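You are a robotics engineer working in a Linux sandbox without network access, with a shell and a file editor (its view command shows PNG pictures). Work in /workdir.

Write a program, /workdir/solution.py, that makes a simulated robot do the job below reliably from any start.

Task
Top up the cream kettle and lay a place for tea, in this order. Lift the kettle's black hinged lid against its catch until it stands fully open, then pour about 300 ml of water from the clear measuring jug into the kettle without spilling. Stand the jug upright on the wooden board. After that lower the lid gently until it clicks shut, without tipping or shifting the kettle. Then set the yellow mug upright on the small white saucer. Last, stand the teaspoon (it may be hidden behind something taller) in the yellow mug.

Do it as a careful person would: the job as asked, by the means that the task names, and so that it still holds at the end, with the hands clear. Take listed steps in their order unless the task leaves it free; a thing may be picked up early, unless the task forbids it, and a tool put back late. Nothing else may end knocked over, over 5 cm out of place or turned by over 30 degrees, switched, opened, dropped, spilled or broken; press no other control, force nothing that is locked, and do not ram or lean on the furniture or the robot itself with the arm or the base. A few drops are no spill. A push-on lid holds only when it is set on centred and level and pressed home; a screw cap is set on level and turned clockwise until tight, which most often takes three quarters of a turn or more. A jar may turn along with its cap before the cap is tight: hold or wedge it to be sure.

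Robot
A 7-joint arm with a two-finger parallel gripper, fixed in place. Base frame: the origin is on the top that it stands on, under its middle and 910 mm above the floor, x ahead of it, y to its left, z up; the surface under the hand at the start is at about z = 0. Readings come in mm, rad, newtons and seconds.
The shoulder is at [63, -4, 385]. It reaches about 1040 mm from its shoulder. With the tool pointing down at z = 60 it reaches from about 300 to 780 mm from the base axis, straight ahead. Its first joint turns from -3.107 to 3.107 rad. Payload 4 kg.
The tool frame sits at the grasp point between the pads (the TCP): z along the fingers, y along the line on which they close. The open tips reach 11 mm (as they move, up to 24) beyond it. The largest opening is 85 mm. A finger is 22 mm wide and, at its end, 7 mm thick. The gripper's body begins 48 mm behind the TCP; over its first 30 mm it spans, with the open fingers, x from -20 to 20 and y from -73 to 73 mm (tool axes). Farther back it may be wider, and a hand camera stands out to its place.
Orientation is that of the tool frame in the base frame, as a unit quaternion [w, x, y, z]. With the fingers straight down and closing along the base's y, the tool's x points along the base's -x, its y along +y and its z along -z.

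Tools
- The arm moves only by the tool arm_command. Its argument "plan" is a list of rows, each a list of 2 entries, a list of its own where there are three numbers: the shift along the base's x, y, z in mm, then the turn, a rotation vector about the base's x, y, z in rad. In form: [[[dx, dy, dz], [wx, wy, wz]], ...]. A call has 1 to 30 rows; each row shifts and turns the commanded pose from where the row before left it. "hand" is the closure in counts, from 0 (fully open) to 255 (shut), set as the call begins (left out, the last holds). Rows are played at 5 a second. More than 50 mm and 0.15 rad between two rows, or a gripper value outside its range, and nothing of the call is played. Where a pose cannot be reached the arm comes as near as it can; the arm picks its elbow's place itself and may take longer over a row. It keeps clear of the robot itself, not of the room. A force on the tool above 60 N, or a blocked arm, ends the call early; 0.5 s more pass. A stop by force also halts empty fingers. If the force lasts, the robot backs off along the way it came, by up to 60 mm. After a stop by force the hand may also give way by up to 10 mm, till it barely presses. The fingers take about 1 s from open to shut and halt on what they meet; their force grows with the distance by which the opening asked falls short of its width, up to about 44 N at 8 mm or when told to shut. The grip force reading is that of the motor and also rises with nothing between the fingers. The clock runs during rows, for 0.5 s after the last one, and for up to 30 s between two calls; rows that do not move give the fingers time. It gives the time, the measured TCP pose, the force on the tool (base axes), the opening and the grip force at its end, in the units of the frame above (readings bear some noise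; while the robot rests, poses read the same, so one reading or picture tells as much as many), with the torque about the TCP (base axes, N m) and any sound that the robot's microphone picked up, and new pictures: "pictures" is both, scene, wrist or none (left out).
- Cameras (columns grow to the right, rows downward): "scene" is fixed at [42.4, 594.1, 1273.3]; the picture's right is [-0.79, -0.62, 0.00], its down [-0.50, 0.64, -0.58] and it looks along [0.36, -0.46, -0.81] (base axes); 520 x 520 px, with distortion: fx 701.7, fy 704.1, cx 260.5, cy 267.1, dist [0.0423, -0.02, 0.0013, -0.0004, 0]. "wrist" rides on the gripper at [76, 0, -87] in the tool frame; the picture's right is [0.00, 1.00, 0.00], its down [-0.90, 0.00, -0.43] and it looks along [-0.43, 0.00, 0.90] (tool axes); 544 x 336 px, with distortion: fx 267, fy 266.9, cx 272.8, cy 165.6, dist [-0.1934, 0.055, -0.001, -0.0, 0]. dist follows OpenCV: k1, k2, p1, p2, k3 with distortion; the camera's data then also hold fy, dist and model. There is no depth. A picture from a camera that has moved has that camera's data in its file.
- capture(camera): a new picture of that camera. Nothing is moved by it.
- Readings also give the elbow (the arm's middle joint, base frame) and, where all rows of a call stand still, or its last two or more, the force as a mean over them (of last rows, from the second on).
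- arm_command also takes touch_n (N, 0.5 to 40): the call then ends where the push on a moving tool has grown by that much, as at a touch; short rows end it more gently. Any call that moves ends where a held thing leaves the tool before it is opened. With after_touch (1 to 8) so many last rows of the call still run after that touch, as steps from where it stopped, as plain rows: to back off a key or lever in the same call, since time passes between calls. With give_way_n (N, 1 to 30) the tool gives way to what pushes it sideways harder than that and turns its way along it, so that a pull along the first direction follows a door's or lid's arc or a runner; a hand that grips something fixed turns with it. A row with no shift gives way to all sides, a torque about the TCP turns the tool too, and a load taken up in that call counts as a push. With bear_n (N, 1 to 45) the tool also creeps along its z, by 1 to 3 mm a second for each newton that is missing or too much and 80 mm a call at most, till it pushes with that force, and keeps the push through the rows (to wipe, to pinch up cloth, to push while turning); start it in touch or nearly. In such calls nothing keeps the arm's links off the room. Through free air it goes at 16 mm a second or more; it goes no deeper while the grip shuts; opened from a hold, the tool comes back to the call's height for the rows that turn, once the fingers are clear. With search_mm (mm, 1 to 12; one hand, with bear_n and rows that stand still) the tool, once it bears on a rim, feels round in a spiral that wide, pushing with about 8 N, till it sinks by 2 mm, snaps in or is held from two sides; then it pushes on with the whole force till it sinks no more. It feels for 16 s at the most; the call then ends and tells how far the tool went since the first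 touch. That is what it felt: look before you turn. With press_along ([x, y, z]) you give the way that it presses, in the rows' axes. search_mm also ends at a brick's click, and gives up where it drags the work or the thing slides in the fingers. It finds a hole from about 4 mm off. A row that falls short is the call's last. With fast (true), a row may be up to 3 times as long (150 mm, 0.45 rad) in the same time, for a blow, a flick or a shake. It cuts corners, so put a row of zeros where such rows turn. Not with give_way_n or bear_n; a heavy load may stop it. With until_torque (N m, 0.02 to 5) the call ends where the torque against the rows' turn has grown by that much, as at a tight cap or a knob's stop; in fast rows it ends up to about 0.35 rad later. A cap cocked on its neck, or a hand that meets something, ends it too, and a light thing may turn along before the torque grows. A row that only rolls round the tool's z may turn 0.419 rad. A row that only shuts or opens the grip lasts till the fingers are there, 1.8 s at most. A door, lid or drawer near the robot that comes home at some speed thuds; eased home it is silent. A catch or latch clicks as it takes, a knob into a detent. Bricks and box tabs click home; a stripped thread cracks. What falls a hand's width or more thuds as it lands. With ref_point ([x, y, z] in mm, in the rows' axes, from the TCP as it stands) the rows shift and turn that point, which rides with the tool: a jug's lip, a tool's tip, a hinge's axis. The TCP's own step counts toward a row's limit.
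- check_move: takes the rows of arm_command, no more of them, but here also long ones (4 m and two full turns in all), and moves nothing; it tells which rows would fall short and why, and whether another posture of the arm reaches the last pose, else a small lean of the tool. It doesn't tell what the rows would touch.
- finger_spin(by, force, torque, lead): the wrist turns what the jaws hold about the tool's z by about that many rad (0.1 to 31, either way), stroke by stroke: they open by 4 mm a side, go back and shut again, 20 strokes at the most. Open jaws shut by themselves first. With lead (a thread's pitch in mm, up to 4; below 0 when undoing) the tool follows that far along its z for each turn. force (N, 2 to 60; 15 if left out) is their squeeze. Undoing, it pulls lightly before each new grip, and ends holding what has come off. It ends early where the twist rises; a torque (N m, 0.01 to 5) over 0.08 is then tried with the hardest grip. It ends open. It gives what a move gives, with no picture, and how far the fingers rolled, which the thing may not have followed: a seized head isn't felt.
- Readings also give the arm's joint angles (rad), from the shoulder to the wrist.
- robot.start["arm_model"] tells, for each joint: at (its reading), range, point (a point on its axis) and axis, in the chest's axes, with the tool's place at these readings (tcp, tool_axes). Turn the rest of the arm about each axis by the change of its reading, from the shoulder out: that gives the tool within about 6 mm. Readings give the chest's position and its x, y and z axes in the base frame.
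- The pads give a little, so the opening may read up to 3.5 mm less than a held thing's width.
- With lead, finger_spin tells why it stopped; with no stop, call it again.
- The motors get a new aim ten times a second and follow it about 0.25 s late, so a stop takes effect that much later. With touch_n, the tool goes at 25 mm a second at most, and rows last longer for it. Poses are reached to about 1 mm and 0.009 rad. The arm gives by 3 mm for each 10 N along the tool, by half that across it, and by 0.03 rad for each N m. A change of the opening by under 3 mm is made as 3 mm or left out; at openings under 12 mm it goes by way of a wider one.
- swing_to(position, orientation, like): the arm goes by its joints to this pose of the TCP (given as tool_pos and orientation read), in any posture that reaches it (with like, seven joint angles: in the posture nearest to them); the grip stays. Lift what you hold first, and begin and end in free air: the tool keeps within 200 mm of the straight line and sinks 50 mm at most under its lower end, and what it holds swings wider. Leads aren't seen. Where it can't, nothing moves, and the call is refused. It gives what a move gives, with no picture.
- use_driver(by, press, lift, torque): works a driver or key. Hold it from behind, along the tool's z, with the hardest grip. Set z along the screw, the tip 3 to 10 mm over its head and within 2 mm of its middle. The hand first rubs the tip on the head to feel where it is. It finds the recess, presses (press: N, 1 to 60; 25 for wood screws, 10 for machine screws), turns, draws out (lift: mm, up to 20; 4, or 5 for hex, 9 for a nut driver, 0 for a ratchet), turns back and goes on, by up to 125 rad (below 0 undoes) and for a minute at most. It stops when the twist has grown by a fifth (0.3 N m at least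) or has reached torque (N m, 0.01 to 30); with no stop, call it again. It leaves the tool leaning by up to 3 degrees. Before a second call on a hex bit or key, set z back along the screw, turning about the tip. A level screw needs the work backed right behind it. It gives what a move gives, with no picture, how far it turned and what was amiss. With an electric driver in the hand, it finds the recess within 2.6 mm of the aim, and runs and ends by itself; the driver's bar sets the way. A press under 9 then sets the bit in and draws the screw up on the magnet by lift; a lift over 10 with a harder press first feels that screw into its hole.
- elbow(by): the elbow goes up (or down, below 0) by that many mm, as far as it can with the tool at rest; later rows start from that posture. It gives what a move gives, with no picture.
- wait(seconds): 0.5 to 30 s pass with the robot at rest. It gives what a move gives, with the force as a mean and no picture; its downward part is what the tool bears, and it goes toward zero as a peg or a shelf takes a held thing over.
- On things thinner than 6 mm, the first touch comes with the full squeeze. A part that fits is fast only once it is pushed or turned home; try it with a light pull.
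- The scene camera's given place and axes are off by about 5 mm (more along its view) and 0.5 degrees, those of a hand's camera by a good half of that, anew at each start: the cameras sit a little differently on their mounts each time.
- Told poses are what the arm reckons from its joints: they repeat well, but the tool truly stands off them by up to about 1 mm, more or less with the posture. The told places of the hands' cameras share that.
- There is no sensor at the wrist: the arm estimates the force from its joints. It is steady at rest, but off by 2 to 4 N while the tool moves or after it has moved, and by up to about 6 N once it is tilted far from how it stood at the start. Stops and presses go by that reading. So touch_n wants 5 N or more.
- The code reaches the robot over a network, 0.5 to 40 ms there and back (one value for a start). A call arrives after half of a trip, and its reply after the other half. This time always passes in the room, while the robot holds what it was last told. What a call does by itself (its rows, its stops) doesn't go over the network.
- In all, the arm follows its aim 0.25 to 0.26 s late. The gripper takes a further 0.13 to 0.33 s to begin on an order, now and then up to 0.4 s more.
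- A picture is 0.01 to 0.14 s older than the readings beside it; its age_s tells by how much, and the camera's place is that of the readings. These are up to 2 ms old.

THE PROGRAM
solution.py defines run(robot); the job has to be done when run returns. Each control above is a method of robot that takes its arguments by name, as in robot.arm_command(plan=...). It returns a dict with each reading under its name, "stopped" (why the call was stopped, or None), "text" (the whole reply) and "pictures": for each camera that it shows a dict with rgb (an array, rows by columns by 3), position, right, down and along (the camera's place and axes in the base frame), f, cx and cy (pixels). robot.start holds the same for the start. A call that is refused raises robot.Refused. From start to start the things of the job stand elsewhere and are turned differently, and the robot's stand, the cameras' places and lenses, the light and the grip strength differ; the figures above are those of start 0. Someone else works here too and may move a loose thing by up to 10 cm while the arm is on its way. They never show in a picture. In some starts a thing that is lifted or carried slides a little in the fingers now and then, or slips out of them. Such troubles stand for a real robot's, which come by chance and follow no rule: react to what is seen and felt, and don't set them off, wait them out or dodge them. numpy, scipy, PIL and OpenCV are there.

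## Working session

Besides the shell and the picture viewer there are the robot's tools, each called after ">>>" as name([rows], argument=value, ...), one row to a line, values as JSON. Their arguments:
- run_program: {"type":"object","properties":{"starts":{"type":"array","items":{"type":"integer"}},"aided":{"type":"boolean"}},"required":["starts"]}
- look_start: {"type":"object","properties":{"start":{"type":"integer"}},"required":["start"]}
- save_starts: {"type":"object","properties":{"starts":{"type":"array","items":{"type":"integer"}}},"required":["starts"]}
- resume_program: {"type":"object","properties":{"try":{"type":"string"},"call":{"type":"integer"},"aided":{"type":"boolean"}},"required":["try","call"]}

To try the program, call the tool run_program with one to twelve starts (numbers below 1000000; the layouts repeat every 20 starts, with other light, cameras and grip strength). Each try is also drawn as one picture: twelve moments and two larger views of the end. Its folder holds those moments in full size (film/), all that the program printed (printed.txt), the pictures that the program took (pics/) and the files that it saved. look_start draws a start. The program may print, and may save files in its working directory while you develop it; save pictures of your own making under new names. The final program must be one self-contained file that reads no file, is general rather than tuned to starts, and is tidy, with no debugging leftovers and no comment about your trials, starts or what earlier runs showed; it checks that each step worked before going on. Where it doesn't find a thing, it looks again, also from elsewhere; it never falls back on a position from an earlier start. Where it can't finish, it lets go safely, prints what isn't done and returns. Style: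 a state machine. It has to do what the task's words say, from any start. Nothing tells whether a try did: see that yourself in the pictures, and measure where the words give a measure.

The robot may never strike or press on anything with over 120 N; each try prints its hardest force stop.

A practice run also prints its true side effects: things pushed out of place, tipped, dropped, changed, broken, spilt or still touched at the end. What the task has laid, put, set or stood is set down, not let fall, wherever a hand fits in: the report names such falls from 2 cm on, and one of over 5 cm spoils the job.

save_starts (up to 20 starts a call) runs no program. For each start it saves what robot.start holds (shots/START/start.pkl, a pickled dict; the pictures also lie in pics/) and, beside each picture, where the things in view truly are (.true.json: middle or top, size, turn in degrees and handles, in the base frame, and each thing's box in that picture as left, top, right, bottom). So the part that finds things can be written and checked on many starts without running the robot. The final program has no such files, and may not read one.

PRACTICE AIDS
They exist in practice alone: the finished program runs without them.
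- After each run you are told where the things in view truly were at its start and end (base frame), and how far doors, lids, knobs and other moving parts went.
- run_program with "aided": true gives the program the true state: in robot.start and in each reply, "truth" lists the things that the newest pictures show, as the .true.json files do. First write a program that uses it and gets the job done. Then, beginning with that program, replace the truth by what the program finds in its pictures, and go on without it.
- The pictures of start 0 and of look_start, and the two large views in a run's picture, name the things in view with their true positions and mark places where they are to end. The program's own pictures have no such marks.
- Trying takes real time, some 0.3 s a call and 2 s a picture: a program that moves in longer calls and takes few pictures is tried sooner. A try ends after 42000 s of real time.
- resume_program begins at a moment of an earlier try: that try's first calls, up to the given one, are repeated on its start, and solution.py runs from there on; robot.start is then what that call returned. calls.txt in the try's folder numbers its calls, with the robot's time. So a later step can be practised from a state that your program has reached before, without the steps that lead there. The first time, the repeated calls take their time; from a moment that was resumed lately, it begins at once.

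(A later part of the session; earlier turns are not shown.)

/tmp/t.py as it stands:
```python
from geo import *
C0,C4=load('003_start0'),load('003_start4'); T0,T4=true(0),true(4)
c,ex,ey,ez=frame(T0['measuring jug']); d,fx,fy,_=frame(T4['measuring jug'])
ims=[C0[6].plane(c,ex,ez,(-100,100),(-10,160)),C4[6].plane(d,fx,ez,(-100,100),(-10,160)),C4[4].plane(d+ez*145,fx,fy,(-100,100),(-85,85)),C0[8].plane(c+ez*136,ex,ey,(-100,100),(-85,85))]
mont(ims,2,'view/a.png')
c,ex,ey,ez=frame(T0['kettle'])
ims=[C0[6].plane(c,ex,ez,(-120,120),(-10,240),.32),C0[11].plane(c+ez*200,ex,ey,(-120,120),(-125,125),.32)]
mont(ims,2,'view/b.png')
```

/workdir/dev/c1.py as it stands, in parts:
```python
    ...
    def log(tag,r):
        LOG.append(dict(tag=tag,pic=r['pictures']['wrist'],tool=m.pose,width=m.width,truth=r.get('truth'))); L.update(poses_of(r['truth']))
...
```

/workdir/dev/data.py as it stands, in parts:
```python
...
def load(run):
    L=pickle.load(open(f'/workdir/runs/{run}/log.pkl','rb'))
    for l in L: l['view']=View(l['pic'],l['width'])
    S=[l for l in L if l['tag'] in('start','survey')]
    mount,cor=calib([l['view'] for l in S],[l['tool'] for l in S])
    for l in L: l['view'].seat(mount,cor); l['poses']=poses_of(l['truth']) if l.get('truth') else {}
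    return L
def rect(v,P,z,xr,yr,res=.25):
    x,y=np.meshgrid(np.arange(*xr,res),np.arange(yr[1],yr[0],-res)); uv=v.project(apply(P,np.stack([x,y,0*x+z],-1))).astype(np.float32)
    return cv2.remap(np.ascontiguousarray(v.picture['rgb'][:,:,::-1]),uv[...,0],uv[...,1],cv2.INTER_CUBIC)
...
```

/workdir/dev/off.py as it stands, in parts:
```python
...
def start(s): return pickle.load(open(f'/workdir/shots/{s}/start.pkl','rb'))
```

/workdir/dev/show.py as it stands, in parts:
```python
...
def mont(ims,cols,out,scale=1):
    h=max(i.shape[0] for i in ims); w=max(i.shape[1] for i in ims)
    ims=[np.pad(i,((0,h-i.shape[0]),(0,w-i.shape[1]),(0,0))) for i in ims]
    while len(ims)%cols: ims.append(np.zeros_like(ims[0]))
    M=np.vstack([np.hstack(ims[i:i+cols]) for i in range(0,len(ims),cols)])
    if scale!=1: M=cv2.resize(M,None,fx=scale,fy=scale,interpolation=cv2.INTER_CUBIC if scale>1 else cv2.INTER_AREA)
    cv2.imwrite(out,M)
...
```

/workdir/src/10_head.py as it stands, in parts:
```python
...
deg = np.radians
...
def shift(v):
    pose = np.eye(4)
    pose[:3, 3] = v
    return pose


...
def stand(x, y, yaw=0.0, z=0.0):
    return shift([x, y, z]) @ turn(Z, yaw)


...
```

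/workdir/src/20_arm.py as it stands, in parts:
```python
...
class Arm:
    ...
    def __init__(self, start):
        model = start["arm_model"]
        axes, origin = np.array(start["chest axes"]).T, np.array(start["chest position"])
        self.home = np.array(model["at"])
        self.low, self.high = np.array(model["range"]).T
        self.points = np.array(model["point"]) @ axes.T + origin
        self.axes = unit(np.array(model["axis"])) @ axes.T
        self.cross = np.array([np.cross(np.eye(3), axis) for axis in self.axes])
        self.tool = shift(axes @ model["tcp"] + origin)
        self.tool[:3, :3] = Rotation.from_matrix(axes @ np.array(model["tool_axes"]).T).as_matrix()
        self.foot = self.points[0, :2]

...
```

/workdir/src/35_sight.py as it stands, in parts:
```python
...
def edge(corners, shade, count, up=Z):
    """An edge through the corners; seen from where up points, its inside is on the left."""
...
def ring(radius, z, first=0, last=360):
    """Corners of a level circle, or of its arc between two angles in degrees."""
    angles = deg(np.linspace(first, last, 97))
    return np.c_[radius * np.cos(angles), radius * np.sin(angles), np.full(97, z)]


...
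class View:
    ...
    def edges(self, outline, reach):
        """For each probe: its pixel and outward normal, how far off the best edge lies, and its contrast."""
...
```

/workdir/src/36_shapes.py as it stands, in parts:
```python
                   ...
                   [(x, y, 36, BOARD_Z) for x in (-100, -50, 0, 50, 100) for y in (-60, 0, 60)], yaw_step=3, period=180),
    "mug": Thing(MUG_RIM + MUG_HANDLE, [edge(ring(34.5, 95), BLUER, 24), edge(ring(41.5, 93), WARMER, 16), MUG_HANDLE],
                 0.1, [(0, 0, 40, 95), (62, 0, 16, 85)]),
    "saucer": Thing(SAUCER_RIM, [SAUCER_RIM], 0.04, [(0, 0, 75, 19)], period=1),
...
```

```bash
cd /workdir && cat dev/off.py dev/data.py dev/p1.py dev/c1.py dev/t.py dev/show.py
```

```text
import sys,pickle,json,time,glob
sys.path.insert(0,'/workdir/dev')
for f in sorted(glob.glob('/workdir/src/[1-3]*.py')): exec(open(f).read())
np.set_printoptions(precision=2,suppress=True,linewidth=160)
OFF={'kettle':-31,'measuring jug':-14.5,'mug':-19}
NAMES={'kettle':'kettle','jug':'measuring jug','mug':'mug','saucer':'saucer','spoon':'teaspoon','board':'board'}
def poses_of(things):
    T={t['name']:t for t in things}; out={}
    for k,n in NAMES.items():
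        if n in T:
            t=T[n]; c=t.get('centre') or t['top']; out[k]=stand(c[0],c[1],deg(t['yaw']))@shift([OFF.get(n,0),0,0])
    if 'dish soap cap' in T: out['bottle']=stand(*T['dish soap cap']['centre'][:2])
    return out
def layout(s):
    return poses_of(sum([json.load(open(f'/workdir/shots/{s%20}/pics/000_{c}.true.json'))['things'] for c in('scene','wrist')],[]))
def start(s): return pickle.load(open(f'/workdir/shots/{s}/start.pkl','rb'))
exec(open('/workdir/dev/off.py').read())
from show import mont
import copy
def calib(vs,tools):
    mount=np.mean([np.linalg.inv(t)@v.told for v,t in zip(vs,tools)],0)
    v=copy.copy(vs[0]); v.fields=np.mean([w.fields for w in vs],0); v.camera=np.eye(4); v.clear=np.ones((336,544),np.uint8)
    x,q=fit(v,lambda n:PADS.at(np.linalg.inv(mount@nudge(n))),[1.5,1.5,3,.3,.3,.3],(12,8,5,3,2,2),.1)
    return mount,nudge(x)
def load(run):
    L=pickle.load(open(f'/workdir/runs/{run}/log.pkl','rb'))
    for l in L: l['view']=View(l['pic'],l['width'])
    S=[l for l in L if l['tag'] in('start','survey')]
    mount,cor=calib([l['view'] for l in S],[l['tool'] for l in S])
    for l in L: l['view'].seat(mount,cor); l['poses']=poses_of(l['truth']) if l.get('truth') else {}
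    return L
def rect(v,P,z,xr,yr,res=.25):
    x,y=np.meshgrid(np.arange(*xr,res),np.arange(yr[1],yr[0],-res)); uv=v.project(apply(P,np.stack([x,y,0*x+z],-1))).astype(np.float32)
    return cv2.remap(np.ascontiguousarray(v.picture['rgb'][:,:,::-1]),uv[...,0],uv[...,1],cv2.INTER_CUBIC)
def grid(im,xr,yr,res=.25,g=10):
    im=np.ascontiguousarray(im.astype(np.uint8))
    for a in range(-200,200,g):
        for b in range(-200,200,g): cv2.circle(im,(int((a-xr[0])/res),int((yr[1]-b)/res)),1,(0,0,255) if a%50 and b%50 else (0,255,0),-1)
        if a%20==0: cv2.putText(im,str(a),(int((a-xr[0])/res)-10,12),0,.4,(255,0,0),1); cv2.putText(im,str(a),(2,int((yr[1]-a)/res)+4),0,.4,(255,0,0),1)
    return im
def draw(v,outlines,k=2,box=None):
    im=cv2.resize(np.ascontiguousarray(v.picture['rgb'][:,:,::-1]),None,fx=k,fy=k,interpolation=cv2.INTER_CUBIC)
    for o in outlines:
        for p in v.project(o.probes[:,0]): cv2.circle(im,tuple((((p+.5)*k-.5)*8).astype(int)),8,(0,0,255),-1,cv2.LINE_AA,3)
    return im
exec(open('/workdir/dev/data.py').read())
E={n:[] for n in THINGS}
for s in range(10):
    L=load(f'008_start{s}'); T=layout(s); V=[l['view'] for l in L[:6]]; out=[]; out2=[]; t0=time.time()
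    for n,th in THINGS.items():
        c=search(V,th,(600,100,0),700); e=[np.hypot(*(p-T[n])[:2,3]) for p,_ in c]; i=int(np.argmin(e))
        other=max([sc for (p,sc),d in zip(c,e) if d>30]+[0])
        dy=lambda p,P:(np.degrees(yaw_of(p)-yaw_of(P))+th.period/2)%th.period-th.period/2
        out.append(f"{n} {'' if i==0 and e[0]<15 else '!!'}{c[i][1]:.2f}/{other:.2f} e{e[i]:.0f} y{dy(c[i][0],T[n]):.0f}")
        l=[l for l in L if l['tag']==n][0]; v=l['view']; P=l['poses'][n]
        c=search([v],th,(*(P[:2,3]+[20,-31]),0),140); p=c[0][0]
        x,q=fit(v,lambda k:th.outline.at(p@stand(k[0],k[1],deg(k[2]))),[5,5,8],faint=th.faint/2); p=p@stand(x[0],x[1],deg(x[2]))
        E[n].append([*(p-P)[:2,3],*(np.linalg.inv(P)@p)[:2,3],dy(p,P),q,c[0][1],c[1][1] if len(c)>1 else 0])
    print(s,' | '.join(out),round(time.time()-t0,1))
for n,e in E.items(): e=np.array(e); print(n,'mean',e.mean(0),'sd',e.std(0),'min',e.min(0)[5:],'max',abs(e).max(0))
import pickle
np.set_printoptions(precision=2,suppress=True,linewidth=160)
OFF={'kettle':-31,'measuring jug':-14.5,'mug':-19}
NAMES={'kettle':'kettle','jug':'measuring jug','mug':'mug','saucer':'saucer','spoon':'teaspoon','board':'board'}
def poses_of(things):
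    T={t['name']:t for t in things}; out={}
    for k,n in NAMES.items():
        if n in T:
            t=T[n]; c=t.get('centre') or t['top']; out[k]=stand(c[0],c[1],deg(t['yaw']))@shift([OFF.get(n,0),0,0])
    return out
LOG=[]
def run(robot):
    try: main(robot)
    finally: pickle.dump(LOG,open('log.pkl','wb'))
def main(robot):
    m=Motion(robot); arm=m.arm; L=poses_of(robot.start['truth']); ALL=np.r_[HAND_BALLS,FINGER_BALLS]
    def log(tag,r):
        LOG.append(dict(tag=tag,pic=r['pictures']['wrist'],tool=m.pose,width=m.width,truth=r.get('truth'))); L.update(poses_of(r['truth']))
    log('start',robot.start)
    p=robot.start['pictures']['wrist']; cam=shift(p['position']); cam[:3,:3]=np.array([p['right'],p['down'],p['along']]).T
    mount=np.linalg.inv(m.pose)@cam
    def look(tag,target,distance,tilt):
        posts=[(0,0,5000,150)]+([(*L['kettle'][:2,3],70,230)] if 'kettle' in L else [])
        opts=[]
        for b,t,d in itertools.product((0,30,-30,60,-60),(0,12,-12,24,-24),(1,1.2,1.45)):
            g=pinch(np.zeros(3),arm.bearing(target)+np.pi+deg(b),deg(25.5+tilt+t),0,0)
            g[:3,3]=target-apply(g@mount,[0,0,d*distance])
            opts.append(dict(path=[g],cost=abs(b)/60+abs(t)/10+8*(d-1),k=(b,t,d)))
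        o=arm.ranked(opts,posts,ALL)[0]
        m.travel(o['path'][0],o['posture'],posts,ALL); log(tag,robot.capture(camera='wrist'))
        if o['k']!=(0,0,1): print(tag,o['k'])
    for b,r,t in((-25,780,10),(10,780,10),(45,780,10),(35,400,0),(-15,400,0)):
        look('survey',np.array([r*np.cos(deg(b)),r*np.sin(deg(b)),0]),600,t)
    for n,pt,d,t in(('board',[0,0,14],340,0),('jug',[10,0,100],280,15),('spoon',[0,0,5],310,0),('kettle',[30,0,197],260,0),('mug',[10,0,70],260,0),('saucer',[0,0,10],300,0)):
        look(n,apply(L[n],pt),d,t)
    print(m.reading['time_s'])
exec(open('/workdir/dev/data.py').read())
D=[load(f'008_start{s}') for s in range(10)]
R=edge(ring(34.5, 95), BLUER, 24)
for r,z in((42,75),(42.5,68),(43,60)):
    th=Thing(None,[R,edge(ring(r,z),WARMER,24),MUG_HANDLE],.25,[]); out=[]; out2=[]
    for s,L in enumerate(D):
        T=layout(s)['mug']
        for V,O in(([l['view'] for l in L[:6]],out),([l['view'] for l in L if l['tag']=='mug'],out2)):
            c=search(V,th,(600,-100,0),450); e=[np.hypot(*(p-T)[:2,3]) for p,_ in c]
            o=[(sc,d) for (p,sc),d in zip(c,e) if d>30]+[(0,0)]; t=[(sc,d) for (p,sc),d in zip(c,e) if d<=30]+[(0,0)]
            O.append(f'{t[0][0]:.2f}e{t[0][1]:.0f}/{o[0][0]:.2f}')
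    print(r,z,*out); print('    ',*out2)
import sys,pickle,cv2,numpy as np
def mont(ims,cols,out,scale=1):
    h=max(i.shape[0] for i in ims); w=max(i.shape[1] for i in ims)
    ims=[np.pad(i,((0,h-i.shape[0]),(0,w-i.shape[1]),(0,0))) for i in ims]
    while len(ims)%cols: ims.append(np.zeros_like(ims[0]))
    M=np.vstack([np.hstack(ims[i:i+cols]) for i in range(0,len(ims),cols)])
    if scale!=1: M=cv2.resize(M,None,fx=scale,fy=scale,interpolation=cv2.INTER_CUBIC if scale>1 else cv2.INTER_AREA)
    cv2.imwrite(out,M)
if __name__=='__main__':
    pat=sys.argv[1]; cols=int(sys.argv[2]); ims=[]
    for f in sys.argv[3:]:
        for i,l in enumerate(pickle.load(open(f'runs/{f}/log.pkl','rb'))):
            if any(p in l['tag'] for p in pat.split('|')):
                im=np.ascontiguousarray(l['pic']['rgb'][:,:,::-1]); cv2.putText(im,f"{i} {l['tag']}",(3,14),0,.5,(0,255,255),1); ims.append(im)
    mont(ims,cols,'view/a.png'); print(len(ims))
```

```bash
cd /workdir && cat dev/ehead.py dev/e3.py dev/e4.py; ls runs runs/005_*/ runs/005_start0/pics runs/007_start7/pics
```

```text
import pickle
np.set_printoptions(precision=2,suppress=True,linewidth=160)
OFF={'kettle':-31,'measuring jug':-14.5,'mug':-19}
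NAMES={'kettle':'kettle','jug':'measuring jug','mug':'mug','saucer':'saucer','spoon':'teaspoon','board':'board'}
def poses_of(things):
    T={t['name']:t for t in things}; out={}
    for k,n in NAMES.items():
        if n in T:
            t=T[n]; c=t.get('centre') or t['top']; out[k]=stand(c[0],c[1],deg(t['yaw']))@shift([OFF.get(n,0),0,0])
    return out
def kposts(K,op):
    P=[(*apply(K,[0,0,0])[:2],62,207),(*apply(K,[0,0,0])[:2],78,80),(*apply(K,[-60,0,0])[:2],20,197),(*apply(K,[85,0,0])[:2],12,190),(*apply(K,[105,0,0])[:2],12,190),(*apply(K,[128,0,0])[:2],12,180)]
    if op: P+=[(*apply(K,[57,y,0])[:2],14,304) for y in(-45,-22,0,22,45)]+[(*apply(K,[72,0,0])[:2],15,290)]
    return P
def pour(K,d,th):
    return shift(apply(K,[-18,0,228]))@turn(Z,d+np.pi)@turn(Y,-th)@shift(-JUG_LIP)
LOG=[]
def run(robot):
    try: main(robot)
    finally: pickle.dump(LOG,open('log.pkl','wb'))
def main(robot):
    m=Motion(robot); arm=m.arm; L=poses_of(robot.start['truth']); ALL=np.r_[HAND_BALLS,FINGER_BALLS]
    def snap(tag,cam='wrist',show=()):
        r=robot.capture(camera=cam); LOG.append(dict(tag=tag,pic=r['pictures'][cam],r={k:v for k,v in m.reading.items() if k not in('pictures','scene','wrist')},truth=r.get('truth'))); L.update(poses_of(r['truth']))
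        for t in r['truth']:
            if t['name'] in show: print('    ',{k:v for k,v in t.items() if k in('name','centre','yaw','tilt','now') or k not in('size','foot_top_z','handles','moves','axis','pivot','shut_open','box')})
    def rep(tag):
        r=m.reading; print(tag,r['time_s'],r['ft_force'],r['wrist_torque'],r['width'],r['grasp_force'],r['stopped'],[l for l in r['text'].split('\n') if l.split(':')[0] not in('time_s','tool_pos','orientation','ft_force','wrist_torque','width','grasp_force','joint angles','elbow','chest position','chest axes','mean force') and 'allow' not in l])
import pickle
np.set_printoptions(precision=2,suppress=True,linewidth=160)
OFF={'kettle':-31,'measuring jug':-14.5,'mug':-19}
NAMES={'kettle':'kettle','jug':'measuring jug','mug':'mug','saucer':'saucer','spoon':'teaspoon','board':'board'}
def poses_of(things):
    T={t['name']:t for t in things}; out={}
    for k,n in NAMES.items():
        if n in T:
            t=T[n]; c=t.get('centre') or t['top']; out[k]=stand(c[0],c[1],deg(t['yaw']))@shift([OFF.get(n,0),0,0])
    return out
def kposts(K,op):
    P=[(*apply(K,[0,0,0])[:2],62,207),(*apply(K,[0,0,0])[:2],78,80),(*apply(K,[-60,0,0])[:2],20,197),(*apply(K,[85,0,0])[:2],12,190),(*apply(K,[105,0,0])[:2],12,190),(*apply(K,[128,0,0])[:2],12,180)]
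    if op: P+=[(*apply(K,[57,y,0])[:2],14,304) for y in(-45,-22,0,22,45)]+[(*apply(K,[72,0,0])[:2],15,290)]
    return P
def pour(K,d,th):
    return shift(apply(K,[-18,0,228]))@turn(Z,d+np.pi)@turn(Y,-th)@shift(-JUG_LIP)
LOG=[]
def run(robot):
    try: main(robot)
    finally: pickle.dump(LOG,open('log.pkl','wb'))
def main(robot):
    m=Motion(robot); arm=m.arm; L=poses_of(robot.start['truth']); ALL=np.r_[HAND_BALLS,FINGER_BALLS]
    def snap(tag,cam='wrist',show=()):
        r=robot.capture(camera=cam); LOG.append(dict(tag=tag,pic=r['pictures'][cam],r={k:v for k,v in m.reading.items() if k not in('pictures','scene','wrist')},truth=r.get('truth'))); L.update(poses_of(r['truth']))
        for t in r['truth']:
            if t['name'] in show: print('    ',{k:v for k,v in t.items() if k in('name','centre','yaw','tilt','now') or k not in('size','foot_top_z','handles','moves','axis','pivot','shut_open','box')})
    def rep(tag):
        r=m.reading; print(tag,r['time_s'],r['ft_force'],r['wrist_torque'],r['width'],r['grasp_force'],r['stopped'],[l for l in r['text'].split('\n') if l.split(':')[0] not in('time_s','tool_pos','orientation','ft_force','wrist_torque','width','grasp_force','joint angles','elbow','chest position','chest axes','mean force') and 'allow' not in l])
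    p=stand(500,0,0,420)@np.diag([1.,-1,-1,1])@turn(Y,.3); q,_=arm.postures(p[None]); m.swing(p,q[0]); snap('over')
    K=L['kettle']; J=L['jug']
    opts=[]
    for b,l,f in itertools.product(range(0,360,30),(20,40),(0,)):
        g=pinch(KNOB,deg(b),deg(l),f,tip_reach(24)-8)
        path=[K@backed(g,100),K@backed(g,50)]+[K@turn(Y,a,LID_PIVOT)@g for a in np.linspace(0,LID_OPEN,8)]; path+=[backed(path[-1],50),backed(path[-1],100)]
        opts.append(dict(path=path,g=g,k=(b,l,f)))
    posts=kposts(K,0)+[(*J[:2,3],100,145)]
    o=arm.ranked(opts,posts)[0]; g=lg=o['g']; print(o['k'])
    m.travel(o['path'][0],o['posture'],posts,ALL); snap('prelid'); m.open_to(50); m.go([K@g],NEAR_PACE); rep('at'); snap('atknob')
    m.open_to(0); rep('grip')
    for a0,a1 in((0,4),(4,10),(10,40),(40,75),(75,82)):
        m.go([K@turn(Y,a,LID_PIVOT)@g for a in deg(np.linspace(a0,a1,5)[1:])],FINE_PACE); rep(a1); snap('lid',cam='scene',show=('kettle lid',))
    snap('lid open'); m.open_to(50); m.go([backed(m.pose,100)],NEAR_PACE); m.open_to(85); snap('lid free',show=('kettle lid','kettle'))
    K=L['kettle']
    opts=[]
    for l,f in ([(0,0)] if K[0,3]>640 else [(20,1)]):
        g=pinch([94,0,110],0,deg(l),f,5)
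        for d in range(110,251,10):
          for w in (0,1):
            d_=yaw_of(K)+deg(d)+np.pi; dy=wrap(d_+np.pi-yaw_of(J)); 
            if w: dy-=2*np.pi*np.sign(dy)
            if abs(dy)>4.5: continue
            pre=shift([-60*np.cos(d_),-60*np.sin(d_),60])@pour(K,d_,deg(35))
            mid=stand(*(.5*J[:2,3]+.5*pre[:2,3]-[30,0]),yaw_of(J)+dy,220)
            a=J[:2,3]; 
            path=[J@backed(g,90),J@g,raised(J,110)@g]+[stand(*(a+(mid[:2,3]-a)*t),yaw_of(J)+dy*t,220)@g for t in np.linspace(0,1,12)]+[p@g for p in between(mid,pre,5)+between(pre,pour(K,d_,deg(55)),3)+[pour(K,d_,deg(x)) for x in(65,75,85)]]
            opts.append(dict(path=path,k=(l,f,d),g=g,d=d_))
    for d in (): pass
    opts2=[]
    posts=kposts(K,1); rk=arm.ranked(opts,posts); print([o['k'] for o in rk])
    o=rk[0]; g=o['g']; P=o['path']; d_=o['d']
    m.travel(P[0],o['posture'],posts+[(*J[:2,3],100,145)],ALL); snap('prejug',show=('measuring jug',)); m.open_to(50); m.go([P[1]],NEAR_PACE); rep('at'); snap('atjug')
    m.open_to(0); rep('grip'); snap('gripjug')
    m.go([P[2]],NEAR_PACE); m.rest(); rep('lift'); snap('lifted',show=('measuring jug',)); print(m.pose[:3,3]-P[2][:3,3],rotation_between(P[2],m.pose)*100)
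    m.go(P[3:23],CARRY_PACE); rep('55'); snap('t55',show=('measuring jug',)); snap('t55','scene')
    for th in (60,64,68,72):
        m.go([pour(K,d_,deg(th))@g],(3,.015)); m.rest(2); rep(th); snap('t%d'%th,show=('measuring jug',)); snap('t%d'%th,'scene')
    m.go(P[22:1:-1],CARRY_PACE); snap('back',show=('measuring jug',)); m.glide([raised(P[1],10)],NEAR_PACE); m.glide([raised(P[1],-5)],FINE_PACE,touch_n=8); rep('down'); print(m.pose[:3,3]-P[1][:3,3]); m.open_to(50); m.go([P[0]],NEAR_PACE); snap('left',show=('measuring jug',))
    snap('kettle','scene')
FLIP=0
    p=stand(450,100,0,400)@np.diag([1.,-1,-1,1])@turn(Y,.3); q,_=arm.postures(p[None]); m.swing(p,q[0])
    K=L['kettle']
    def tilt():
        r=robot.capture(camera='wrist'); L.update(poses_of(r['truth'])); t=[t for t in r['truth'] if t['name']=='measuring jug']
        return (t[0]['tilt'],t[0]['centre'][2]) if t else None
    tests=[([95,0,z],[0],0,5,40) for z in(90,87,94,98,102)]+[([x,0,90],[0],0,5,40) for x in(90,100)]+[([95,0,90],[0],l,5,40) for l in(-10,-5,5,10,20)]+[([95,0,80],[-90],45,5,30),([95,0,75],[-90],35,5,30)]
    last=None
    for pt,bs,l,reach,op in tests:
        J=L['jug']; posts=kposts(K,0)
        opts=[]
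        for b,f in itertools.product(bs,(0,)):
            g=pinch(pt,deg(b),deg(l),f,reach); opts.append(dict(path=[J@backed(g,80),J@g,raised(J@g,30)],g=g,cost=f*.5,k=(b,f)))
        rk=arm.ranked(opts,posts)
        if not rk: print(pt,l,'unreachable'); continue
        o=rk[0]; P=o['path']
        m.open_to(op)
        if last==bs: m.go([P[0]],CARRY_PACE)
        else: m.travel(P[0],o['posture'],posts+[(*J[:2,3],100,145)],ALL)
        last=bs
        st=m.glide([P[1]],NEAR_PACE,touch_n=12)
        if st: print(pt,l,st); m.go([P[0]],NEAR_PACE); continue
        m.open_to(0); m.go([P[2]],(6,.05)); out=[m.width,tilt()]
        for h in(45,90,140):
            if out[-1][0]>7: break
            m.command([[[0,0,h],[0,0,0]],STILL,STILL,[[0,0,-h],[0,0,0]],STILL],fast=True); out.append(tilt())
        print(pt,bs,l,out,m.reading['grasp_force']); snap(f'{pt} {l}')
        m.go([raised(P[1],.5)],(6,.05)); m.open_to(op); m.go([P[0]],NEAR_PACE); tilt()
runs:
002_start0
003_start0
003_start4
004_start0
004_start4
005_start0
005_start4
006_start7
007_start7
008_start0
008_start1
008_start2
008_start3
008_start4
008_start5
008_start6
008_start7
008_start8
008_start9

runs/005_start0/:
calls.txt
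film
film.png
log.pkl
pics
printed.txt
solution.py

runs/005_start0/pics:
000_scene.json
000_scene.png
000_wrist.json
000_wrist.png
003_wrist.json
003_wrist.png
005_wrist.json
005_wrist.png
009_wrist.json
009_wrist.png
013_scene.json
013_scene.png
015_scene.json
015_scene.png
017_scene.json
017_scene.png
019_scene.json
019_scene.png
021_scene.json
021_scene.png
022_wrist.json
022_wrist.png
027_wrist.json
027_wrist.png
030_wrist.json
030_wrist.png
033_wrist.json
033_wrist.png
036_wrist.json
036_wrist.png
039_wrist.json
039_wrist.png
045_wrist.json
045_wrist.png
046_scene.json
046_scene.png
049_wrist.json
049_wrist.png
050_scene.json
050_scene.png
053_wrist.json
053_wrist.png
054_scene.json
054_scene.png
057_wrist.json
057_wrist.png
058_scene.json
058_scene.png
061_wrist.json
061_wrist.png
062_scene.json
062_scene.png
068_wrist.json
068_wrist.png
074_wrist.json
074_wrist.png
075_scene.json
075_scene.png

runs/005_start4/:
calls.txt
film
film.png
log.pkl
pics
printed.txt
solution.py

runs/007_start7/pics:
000_scene.json
000_scene.png
000_wrist.json
000_wrist.png
011_wrist.json
011_wrist.png
014_wrist.json
014_wrist.png
016_wrist.json
016_wrist.png
017_wrist.json
017_wrist.png
022_wrist.json
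022_wrist.png
029_wrist.json
029_wrist.png
031_wrist.json
031_wrist.png
034_wrist.json
034_wrist.png
035_wrist.json
035_wrist.png
040_wrist.json
040_wrist.png
047_wrist.json
047_wrist.png
048_wrist.json
048_wrist.png
053_wrist.json
053_wrist.png
060_wrist.json
060_wrist.png
061_wrist.json
061_wrist.png
066_wrist.json
066_wrist.png
073_wrist.json
073_wrist.png
074_wrist.json
074_wrist.png
079_wrist.json
079_wrist.png
086_wrist.json
086_wrist.png
088_wrist.json
088_wrist.png
091_wrist.json
091_wrist.png
093_wrist.json
093_wrist.png
094_wrist.json
094_wrist.png
099_wrist.json
099_wrist.png
106_wrist.json
106_wrist.png
108_wrist.json
108_wrist.png
109_wrist.json
109_wrist.png
114_wrist.json
114_wrist.png
121_wrist.json
121_wrist.png
123_wrist.json
123_wrist.png
126_wrist.json
126_wrist.png
128_wrist.json
128_wrist.png
129_wrist.json
129_wrist.png
134_wrist.json
134_wrist.png
141_wrist.json
141_wrist.png
143_wrist.json
143_wrist.png
145_wrist.json
145_wrist.png
147_wrist.json
147_wrist.png
148_wrist.json
148_wrist.png
153_wrist.json
153_wrist.png
160_wrist.json
160_wrist.png
162_wrist.json
162_wrist.png
164_wrist.json
164_wrist.png
166_wrist.json
166_wrist.png
167_wrist.json
167_wrist.png
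172_wrist.json
172_wrist.png
179_wrist.json
179_wrist.png
180_wrist.json
180_wrist.png
184_wrist.json
184_wrist.png
191_wrist.json
191_wrist.png
192_wrist.json
192_wrist.png
196_wrist.json
196_wrist.png
206_wrist.json
206_wrist.png
208_wrist.json
208_wrist.png
210_wrist.json
210_wrist.png
212_wrist.json
212_wrist.png
213_wrist.json
213_wrist.png
218_wrist.json
218_wrist.png
```

View /workdir/start0/pics/000_scene.png

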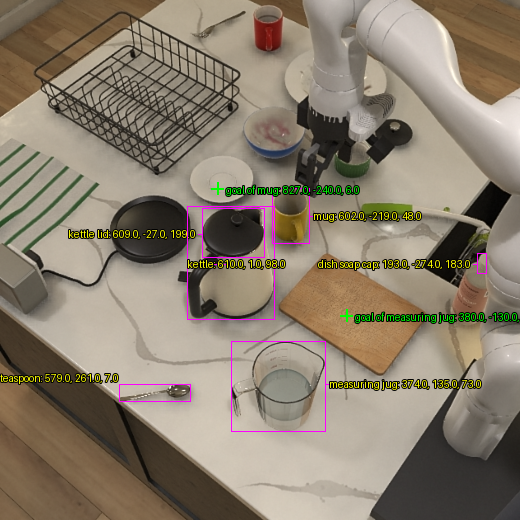

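```bash
cd /workdir && sed -i 's/\[edge(ring(34.5, 95), BLUER, 24), edge(ring(41.5, 93), WARMER, 16), MUG_HANDLE\],/[edge(ring(34.5, 95), BLUER, 24), edge(ring(42, 75), WARMER, 24), MUG_HANDLE],/; s/                 0.1, \[(0, 0, 40, 95)/                 0.25, [(0, 0, 40, 95)/' src/36_shapes.py && python3 dev/show.py 'over|prelid|atknob|lid open|lid free|prejug|t60' 3 005_start0 005_start4
```

```text
14
```

View /workdir/view/a.png

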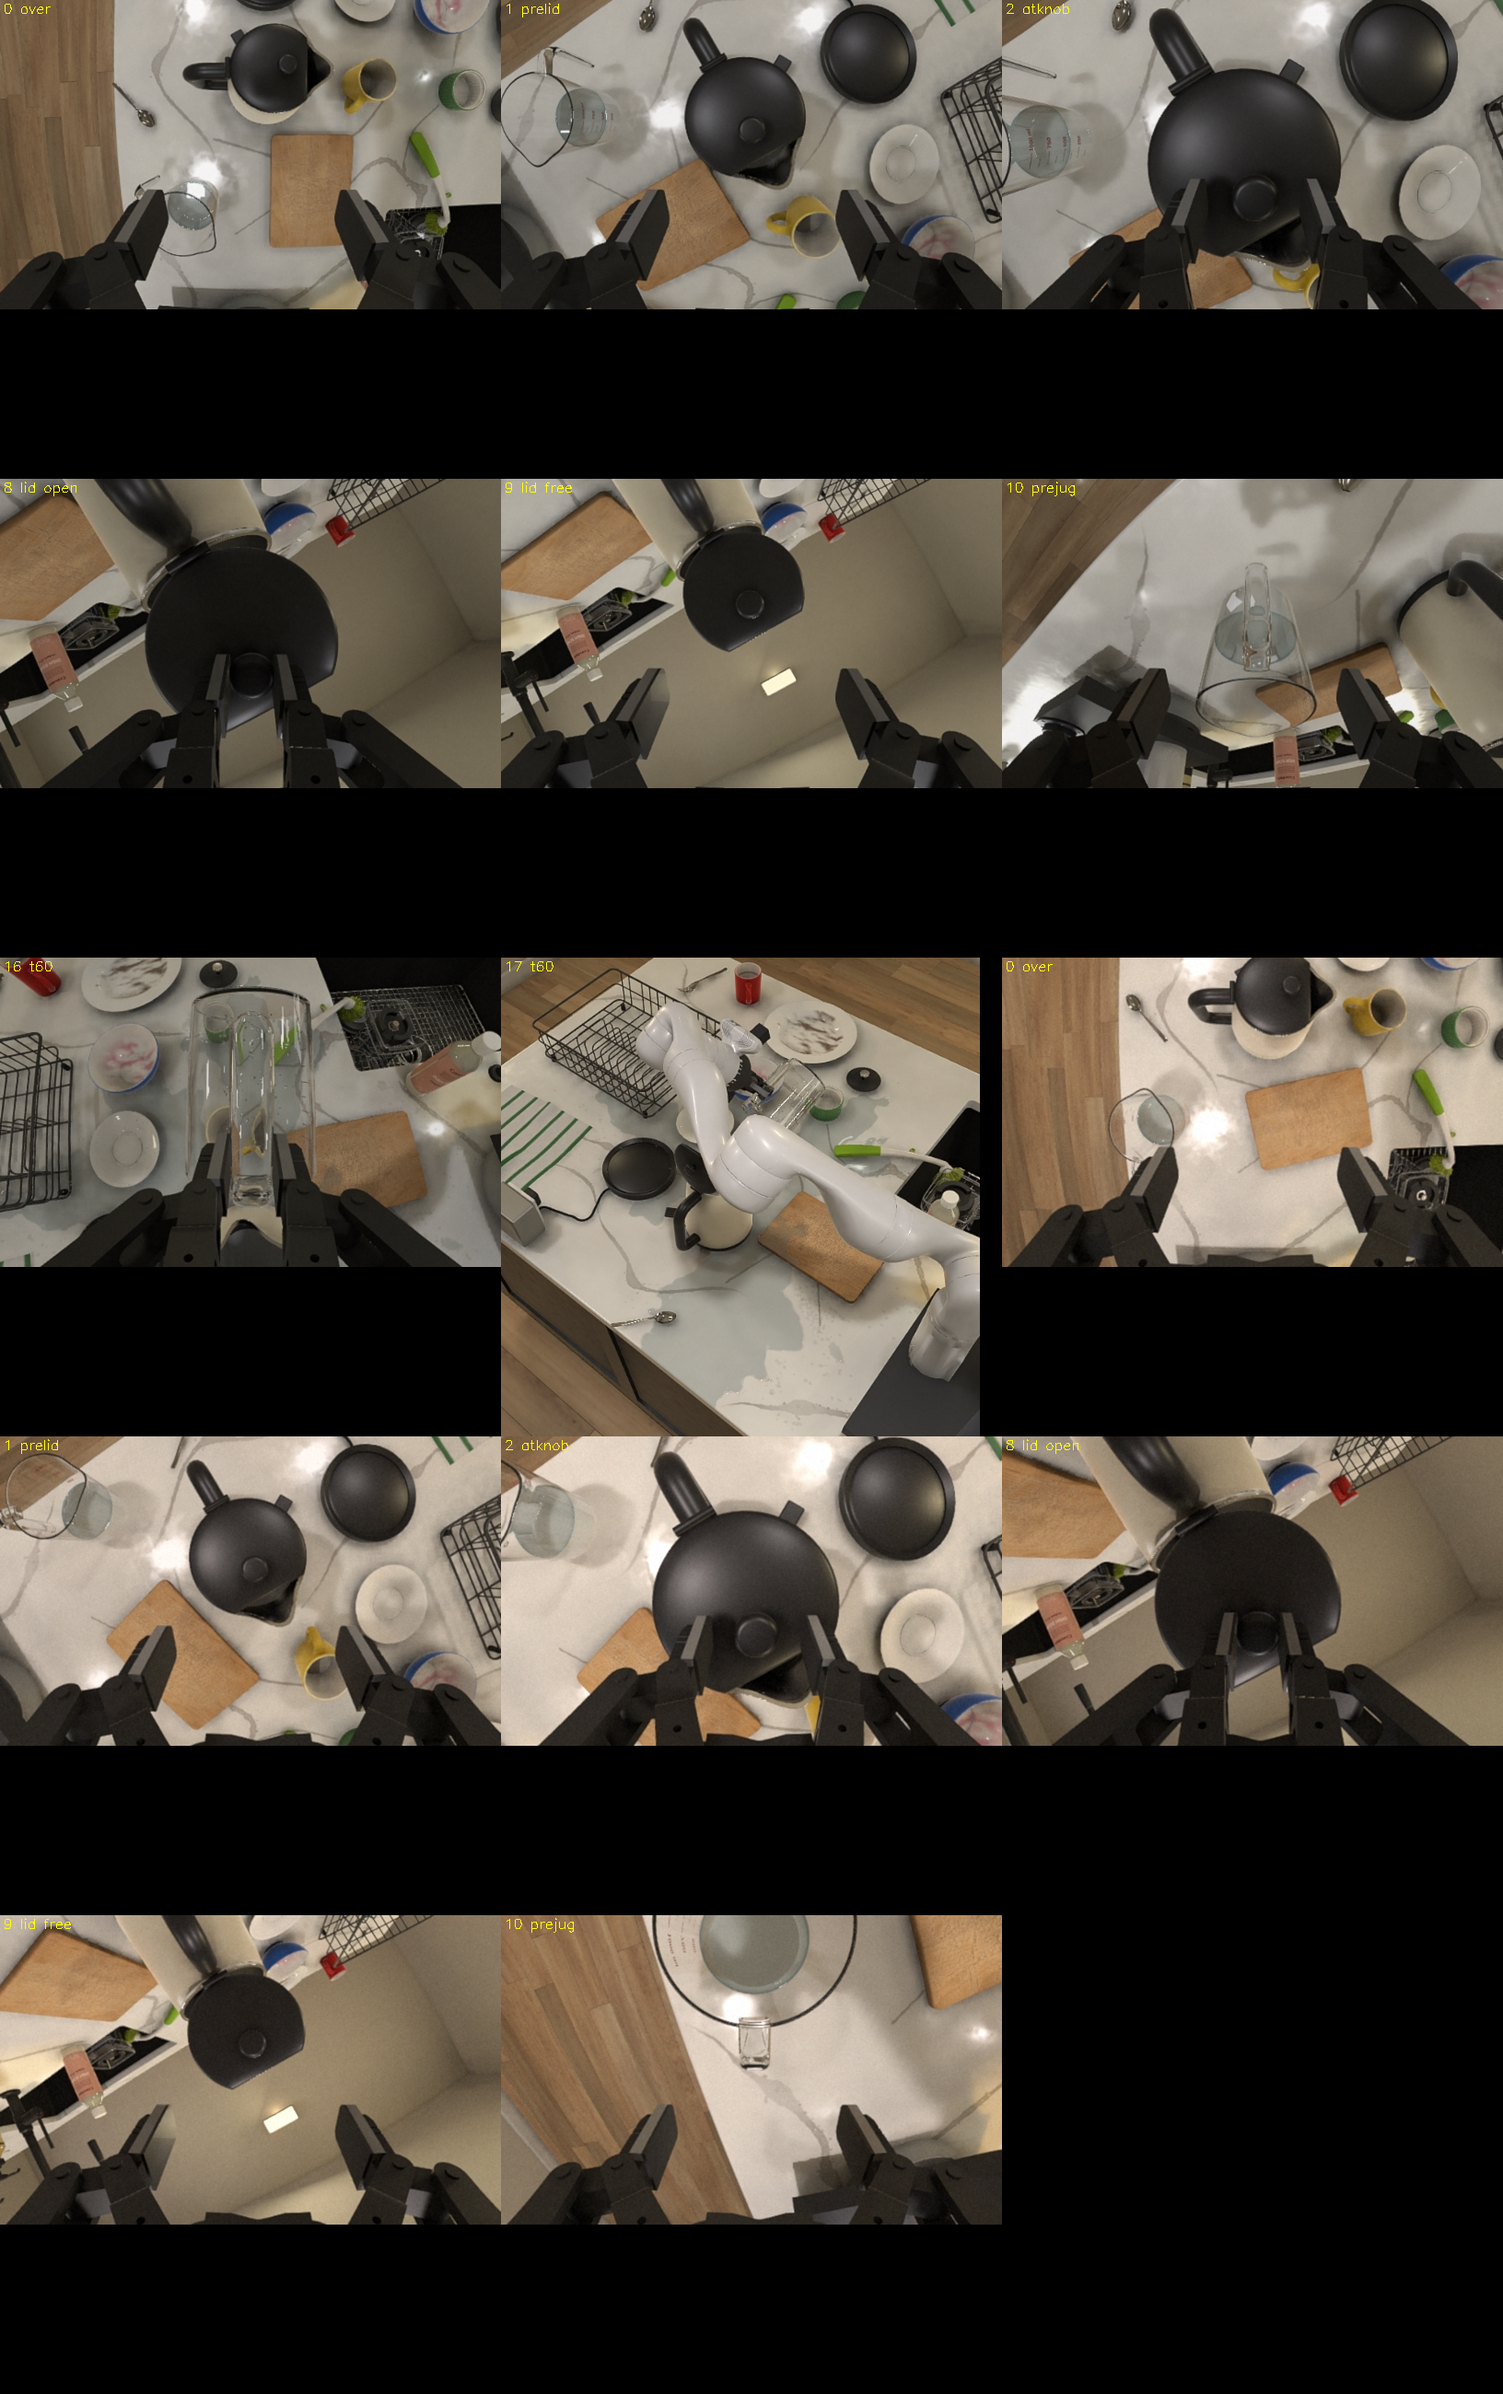

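```bash
cd /workdir && cat > dev/t.py <<'EOF'
exec(open('/workdir/dev/data.py').read())
def water_line(z): return edge(ring(46.8+0.081*z,z),BLUER,48)
for s in range(10):
    L=load(f'008_start{s}'); l=[l for l in L if l['tag']=='jug'][0]; v=l['view']; P=l['poses']['jug']; th=THINGS['jug']
    x,q=fit(v,lambda k:th.outline.at(P@stand(k[0],k[1],deg(k[2]))),[5,5,8],faint=th.faint/2); p=P@stand(x[0],x[1],deg(x[2]))
    zs=np.arange(2,125,2.); sc=[np.nanmean(np.minimum(v.edges(water_line(z).at(p),2)[3],.15)) for z in zs]; z0=zs[np.argmax(sc)]
    k,q=fit(v,lambda k:water_line(z0+k[0]).at(p@shift([k[1],k[2],0])),[5,.5,.5],(3,2,2),.03)
    print(s,z0,round(max(sc),3),round(np.median(sc),3),z0+k[0],k[1:],q,np.interp(z0+k[0],[1,19,36,52,67,81.7,95.5,108.5,121.3],np.arange(9)*125))
for t in l['truth']:
    if t['name'] in('measuring jug','kettle','kettle lid'): print(t)
print(start(0)['arm_model']['range'])
EOF
python3 dev/t.py; tail -c 1500 runs/005_start0/printed.txt
```

```text
0 52.0 0.053 0.013 54.50388886224894 [0.26 0.1 ] 0.9791666666666666 395.8657405187412
1 60.0 0.05 0.019 56.51517198580312 [ 0.16 -0.19] 0.75 412.626433215026
2 56.0 0.068 0.033 53.40000690108395 [-0.1  -0.28] 0.9583333333333334 386.6667241756996
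3 52.0 0.056 0.024 53.87696494338507 [-0.01  0.22] 0.7708333333333334 390.6413745282089
4 54.0 0.044 0.019 52.26359476969328 [0.19 0.03] 0.7083333333333334 377.19662308077733
5 52.0 0.056 0.019 56.152700611484164 [0.21 0.06] 0.7916666666666666 409.6058384290347
6 52.0 0.052 0.029 53.29970970445508 [ 0.06 -0.11] 0.7708333333333334 385.83091420379236
7 56.0 0.052 0.018 53.968421615782844 [0.32 0.24] 0.875 391.40351346485704
8 52.0 0.063 0.029 55.40296199419206 [-0.02 -0.18] 0.8125 403.3580166182672
9 54.0 0.045 0.016 55.131045918720744 [ 0.05 -0.17] 0.9166666666666666 401.0920493226729
{'name': 'kettle lid', 'centre': [659.0, 23.0, 199.0], 'handles': [[660.0, 7.0, 222.0]], 'moves': 'turns', 'axis': [-1.0, 0.0, 0.0], 'pivot': [660.0, 82.0, 199.0], 'now': -0.0, 'shut_open': [0.0, 82.0]}
{'name': 'measuring jug', 'centre': [404.0, 154.0, 73.0], 'size': [173.0, 120.0, 145.0], 'yaw': -151.0, 'tilt': 0, 'foot_top_z': [0.0, 145.0], 'handles': [[334.0, 115.0, 80.0]]}
{'name': 'kettle', 'centre': [660.0, 51.0, 98.0], 'size': [219.0, 156.0, 196.0], 'yaw': 90.0, 'tilt': 0, 'foot_top_z': [0.0, 196.0], 'handles': [[660.0, 145.0, 113.0]]}
[[-3.05433, 3.05433], [-2.19911, 2.19911], [-3.05433, 3.05433], [0.03491, 2.53073], [-3.05433, 3.05433], [-2.04204, 2.04204], [-3.05433, 3.05433]]
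 160), (20, 1, 220), (20, 1, 230), (20, 1, 240)]
     {'name': 'measuring jug', 'centre': [374.0, 135.0, 73.0], 'yaw': 56.0, 'tilt': 0}
at 45.0 [-1.1, 0.9, 0.0] [-0.05, -0.13, 0.0] 49.2 0.0 None []
grip 47.2 [-0.5, 0.9, -0.2] [0.15, -0.16, 0.05] 22.0 43.3 None []
lift 50.9 [-1.8, -0.1, -7.5] [0.02, -0.28, -0.04] 22.0 44.1 None []
     {'name': 'measuring jug', 'centre': [400.0, 175.0, 126.0], 'yaw': 55.0, 'tilt': 53}
[-0.61 -0.33  0.2 ] [-0.56  0.14  0.48]
55 66.0 [-0.6, 0.6, -3.1] [0.01, 0.02, -0.13] 22.0 43.4 None []
     {'name': 'measuring jug', 'centre': [579.0, -226.0, 265.0], 'yaw': 82.0, 'tilt': 108}
60 70.6 [-0.9, -0.1, -3.8] [-0.11, -0.08, 0.09] 22.0 43.7 None []
     {'name': 'measuring jug', 'centre': [579.0, -224.0, 281.0], 'yaw': 81.0, 'tilt': 113}
64 74.7 [-0.6, 0.4, -3.8] [-0.14, -0.02, -0.07] 22.0 43.4 None []
     {'name': 'measuring jug', 'centre': [581.0, -219.0, 293.0], 'yaw': 82.0, 'tilt': 117}
68 78.9 [0.0, 0.4, -3.2] [0.1, 0.22, 0.05] 22.0 43.3 None []
     {'name': 'measuring jug', 'centre': [581.0, -214.0, 304.0], 'yaw': 81.0, 'tilt': 121}
72 83.3 [-2.2, -0.2, -2.9] [-0.06, -0.15, 0.2] 22.0 43.8 None []
     {'name': 'measuring jug', 'centre': [582.0, -209.0, 316.0], 'yaw': 81.0, 'tilt': 125}
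     {'name': 'measuring jug', 'centre': [401.0, 176.0, 126.0], 'yaw': 55.0, 'tilt': 53}
down 102.8 [-1.3, 0.8, 4.1] [-0.16, 0.24, 0.11] 22.0 43.8 None []
[-0.81 -0.23 -7.4 ]
     {'name': 'measuring jug', 'centre': [377.0, 142.0, 73.0], 'yaw': 54.0, 'tilt': 0}
```

```bash
cd /workdir && cat > dev/t.py <<'EOF'
exec(open('/workdir/dev/data.py').read())
ims=[]
for s in (0,1,4,5):
    L=load(f'008_start{s}'); l=[l for l in L if l['tag']=='jug'][0]; v=l['view']; P=l['poses']['jug']
    a=rect(v,P,54,(-80,80),(-80,80),.45); ims.append(a)
    f=np.log(a.astype(np.float32)+12); b=cv2.GaussianBlur(f[...,0]-f[...,2],(0,0),1.5); b=np.clip((b-np.median(b))*900+128,0,255).astype(np.uint8); b=cv2.cvtColor(b,cv2.COLOR_GRAY2BGR)
    cv2.circle(b,(int(80/.45),int(80/.45)),int(51.2/.45),(0,0,255),1); ims.append(b)
mont(ims,4,'view/a.png')
EOF
python3 dev/t.py
```

```text
(no output)
```

View /workdir/view/a.png

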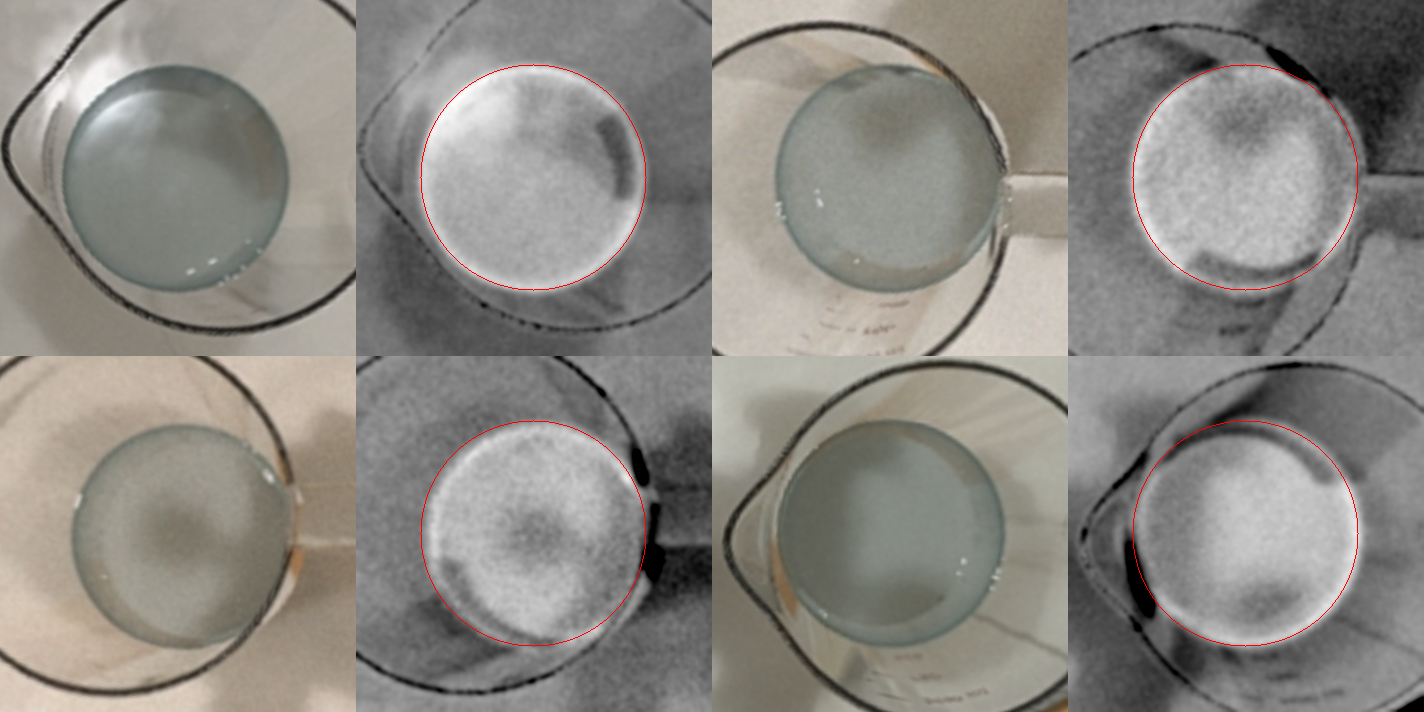

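```bash
cd /workdir && python3 dev/show.py '[95, 0, 80]|[95, 0, 75]' 2 007_start7; tail -3 runs/007_start7/printed.txt
```

```text
1
   posture off [-0.23  1.26 -0.88  1.34  0.22  1.28  2.06] [ 0.16  1.06 -0.04  1.35 -0.5   1.37  2.62] 1.2026343749794406 None
[95, 0, 80] [-90] 45 [9.9, (4, 95.0), (4, 94.0), (5, 94.0), (5, 94.0)] 20.9
[95, 0, 75] 35 stopped in row 7: the force on the tool changed by as much as was asked; the commanded pose now lies on the row's line, as far along as the tool got
```

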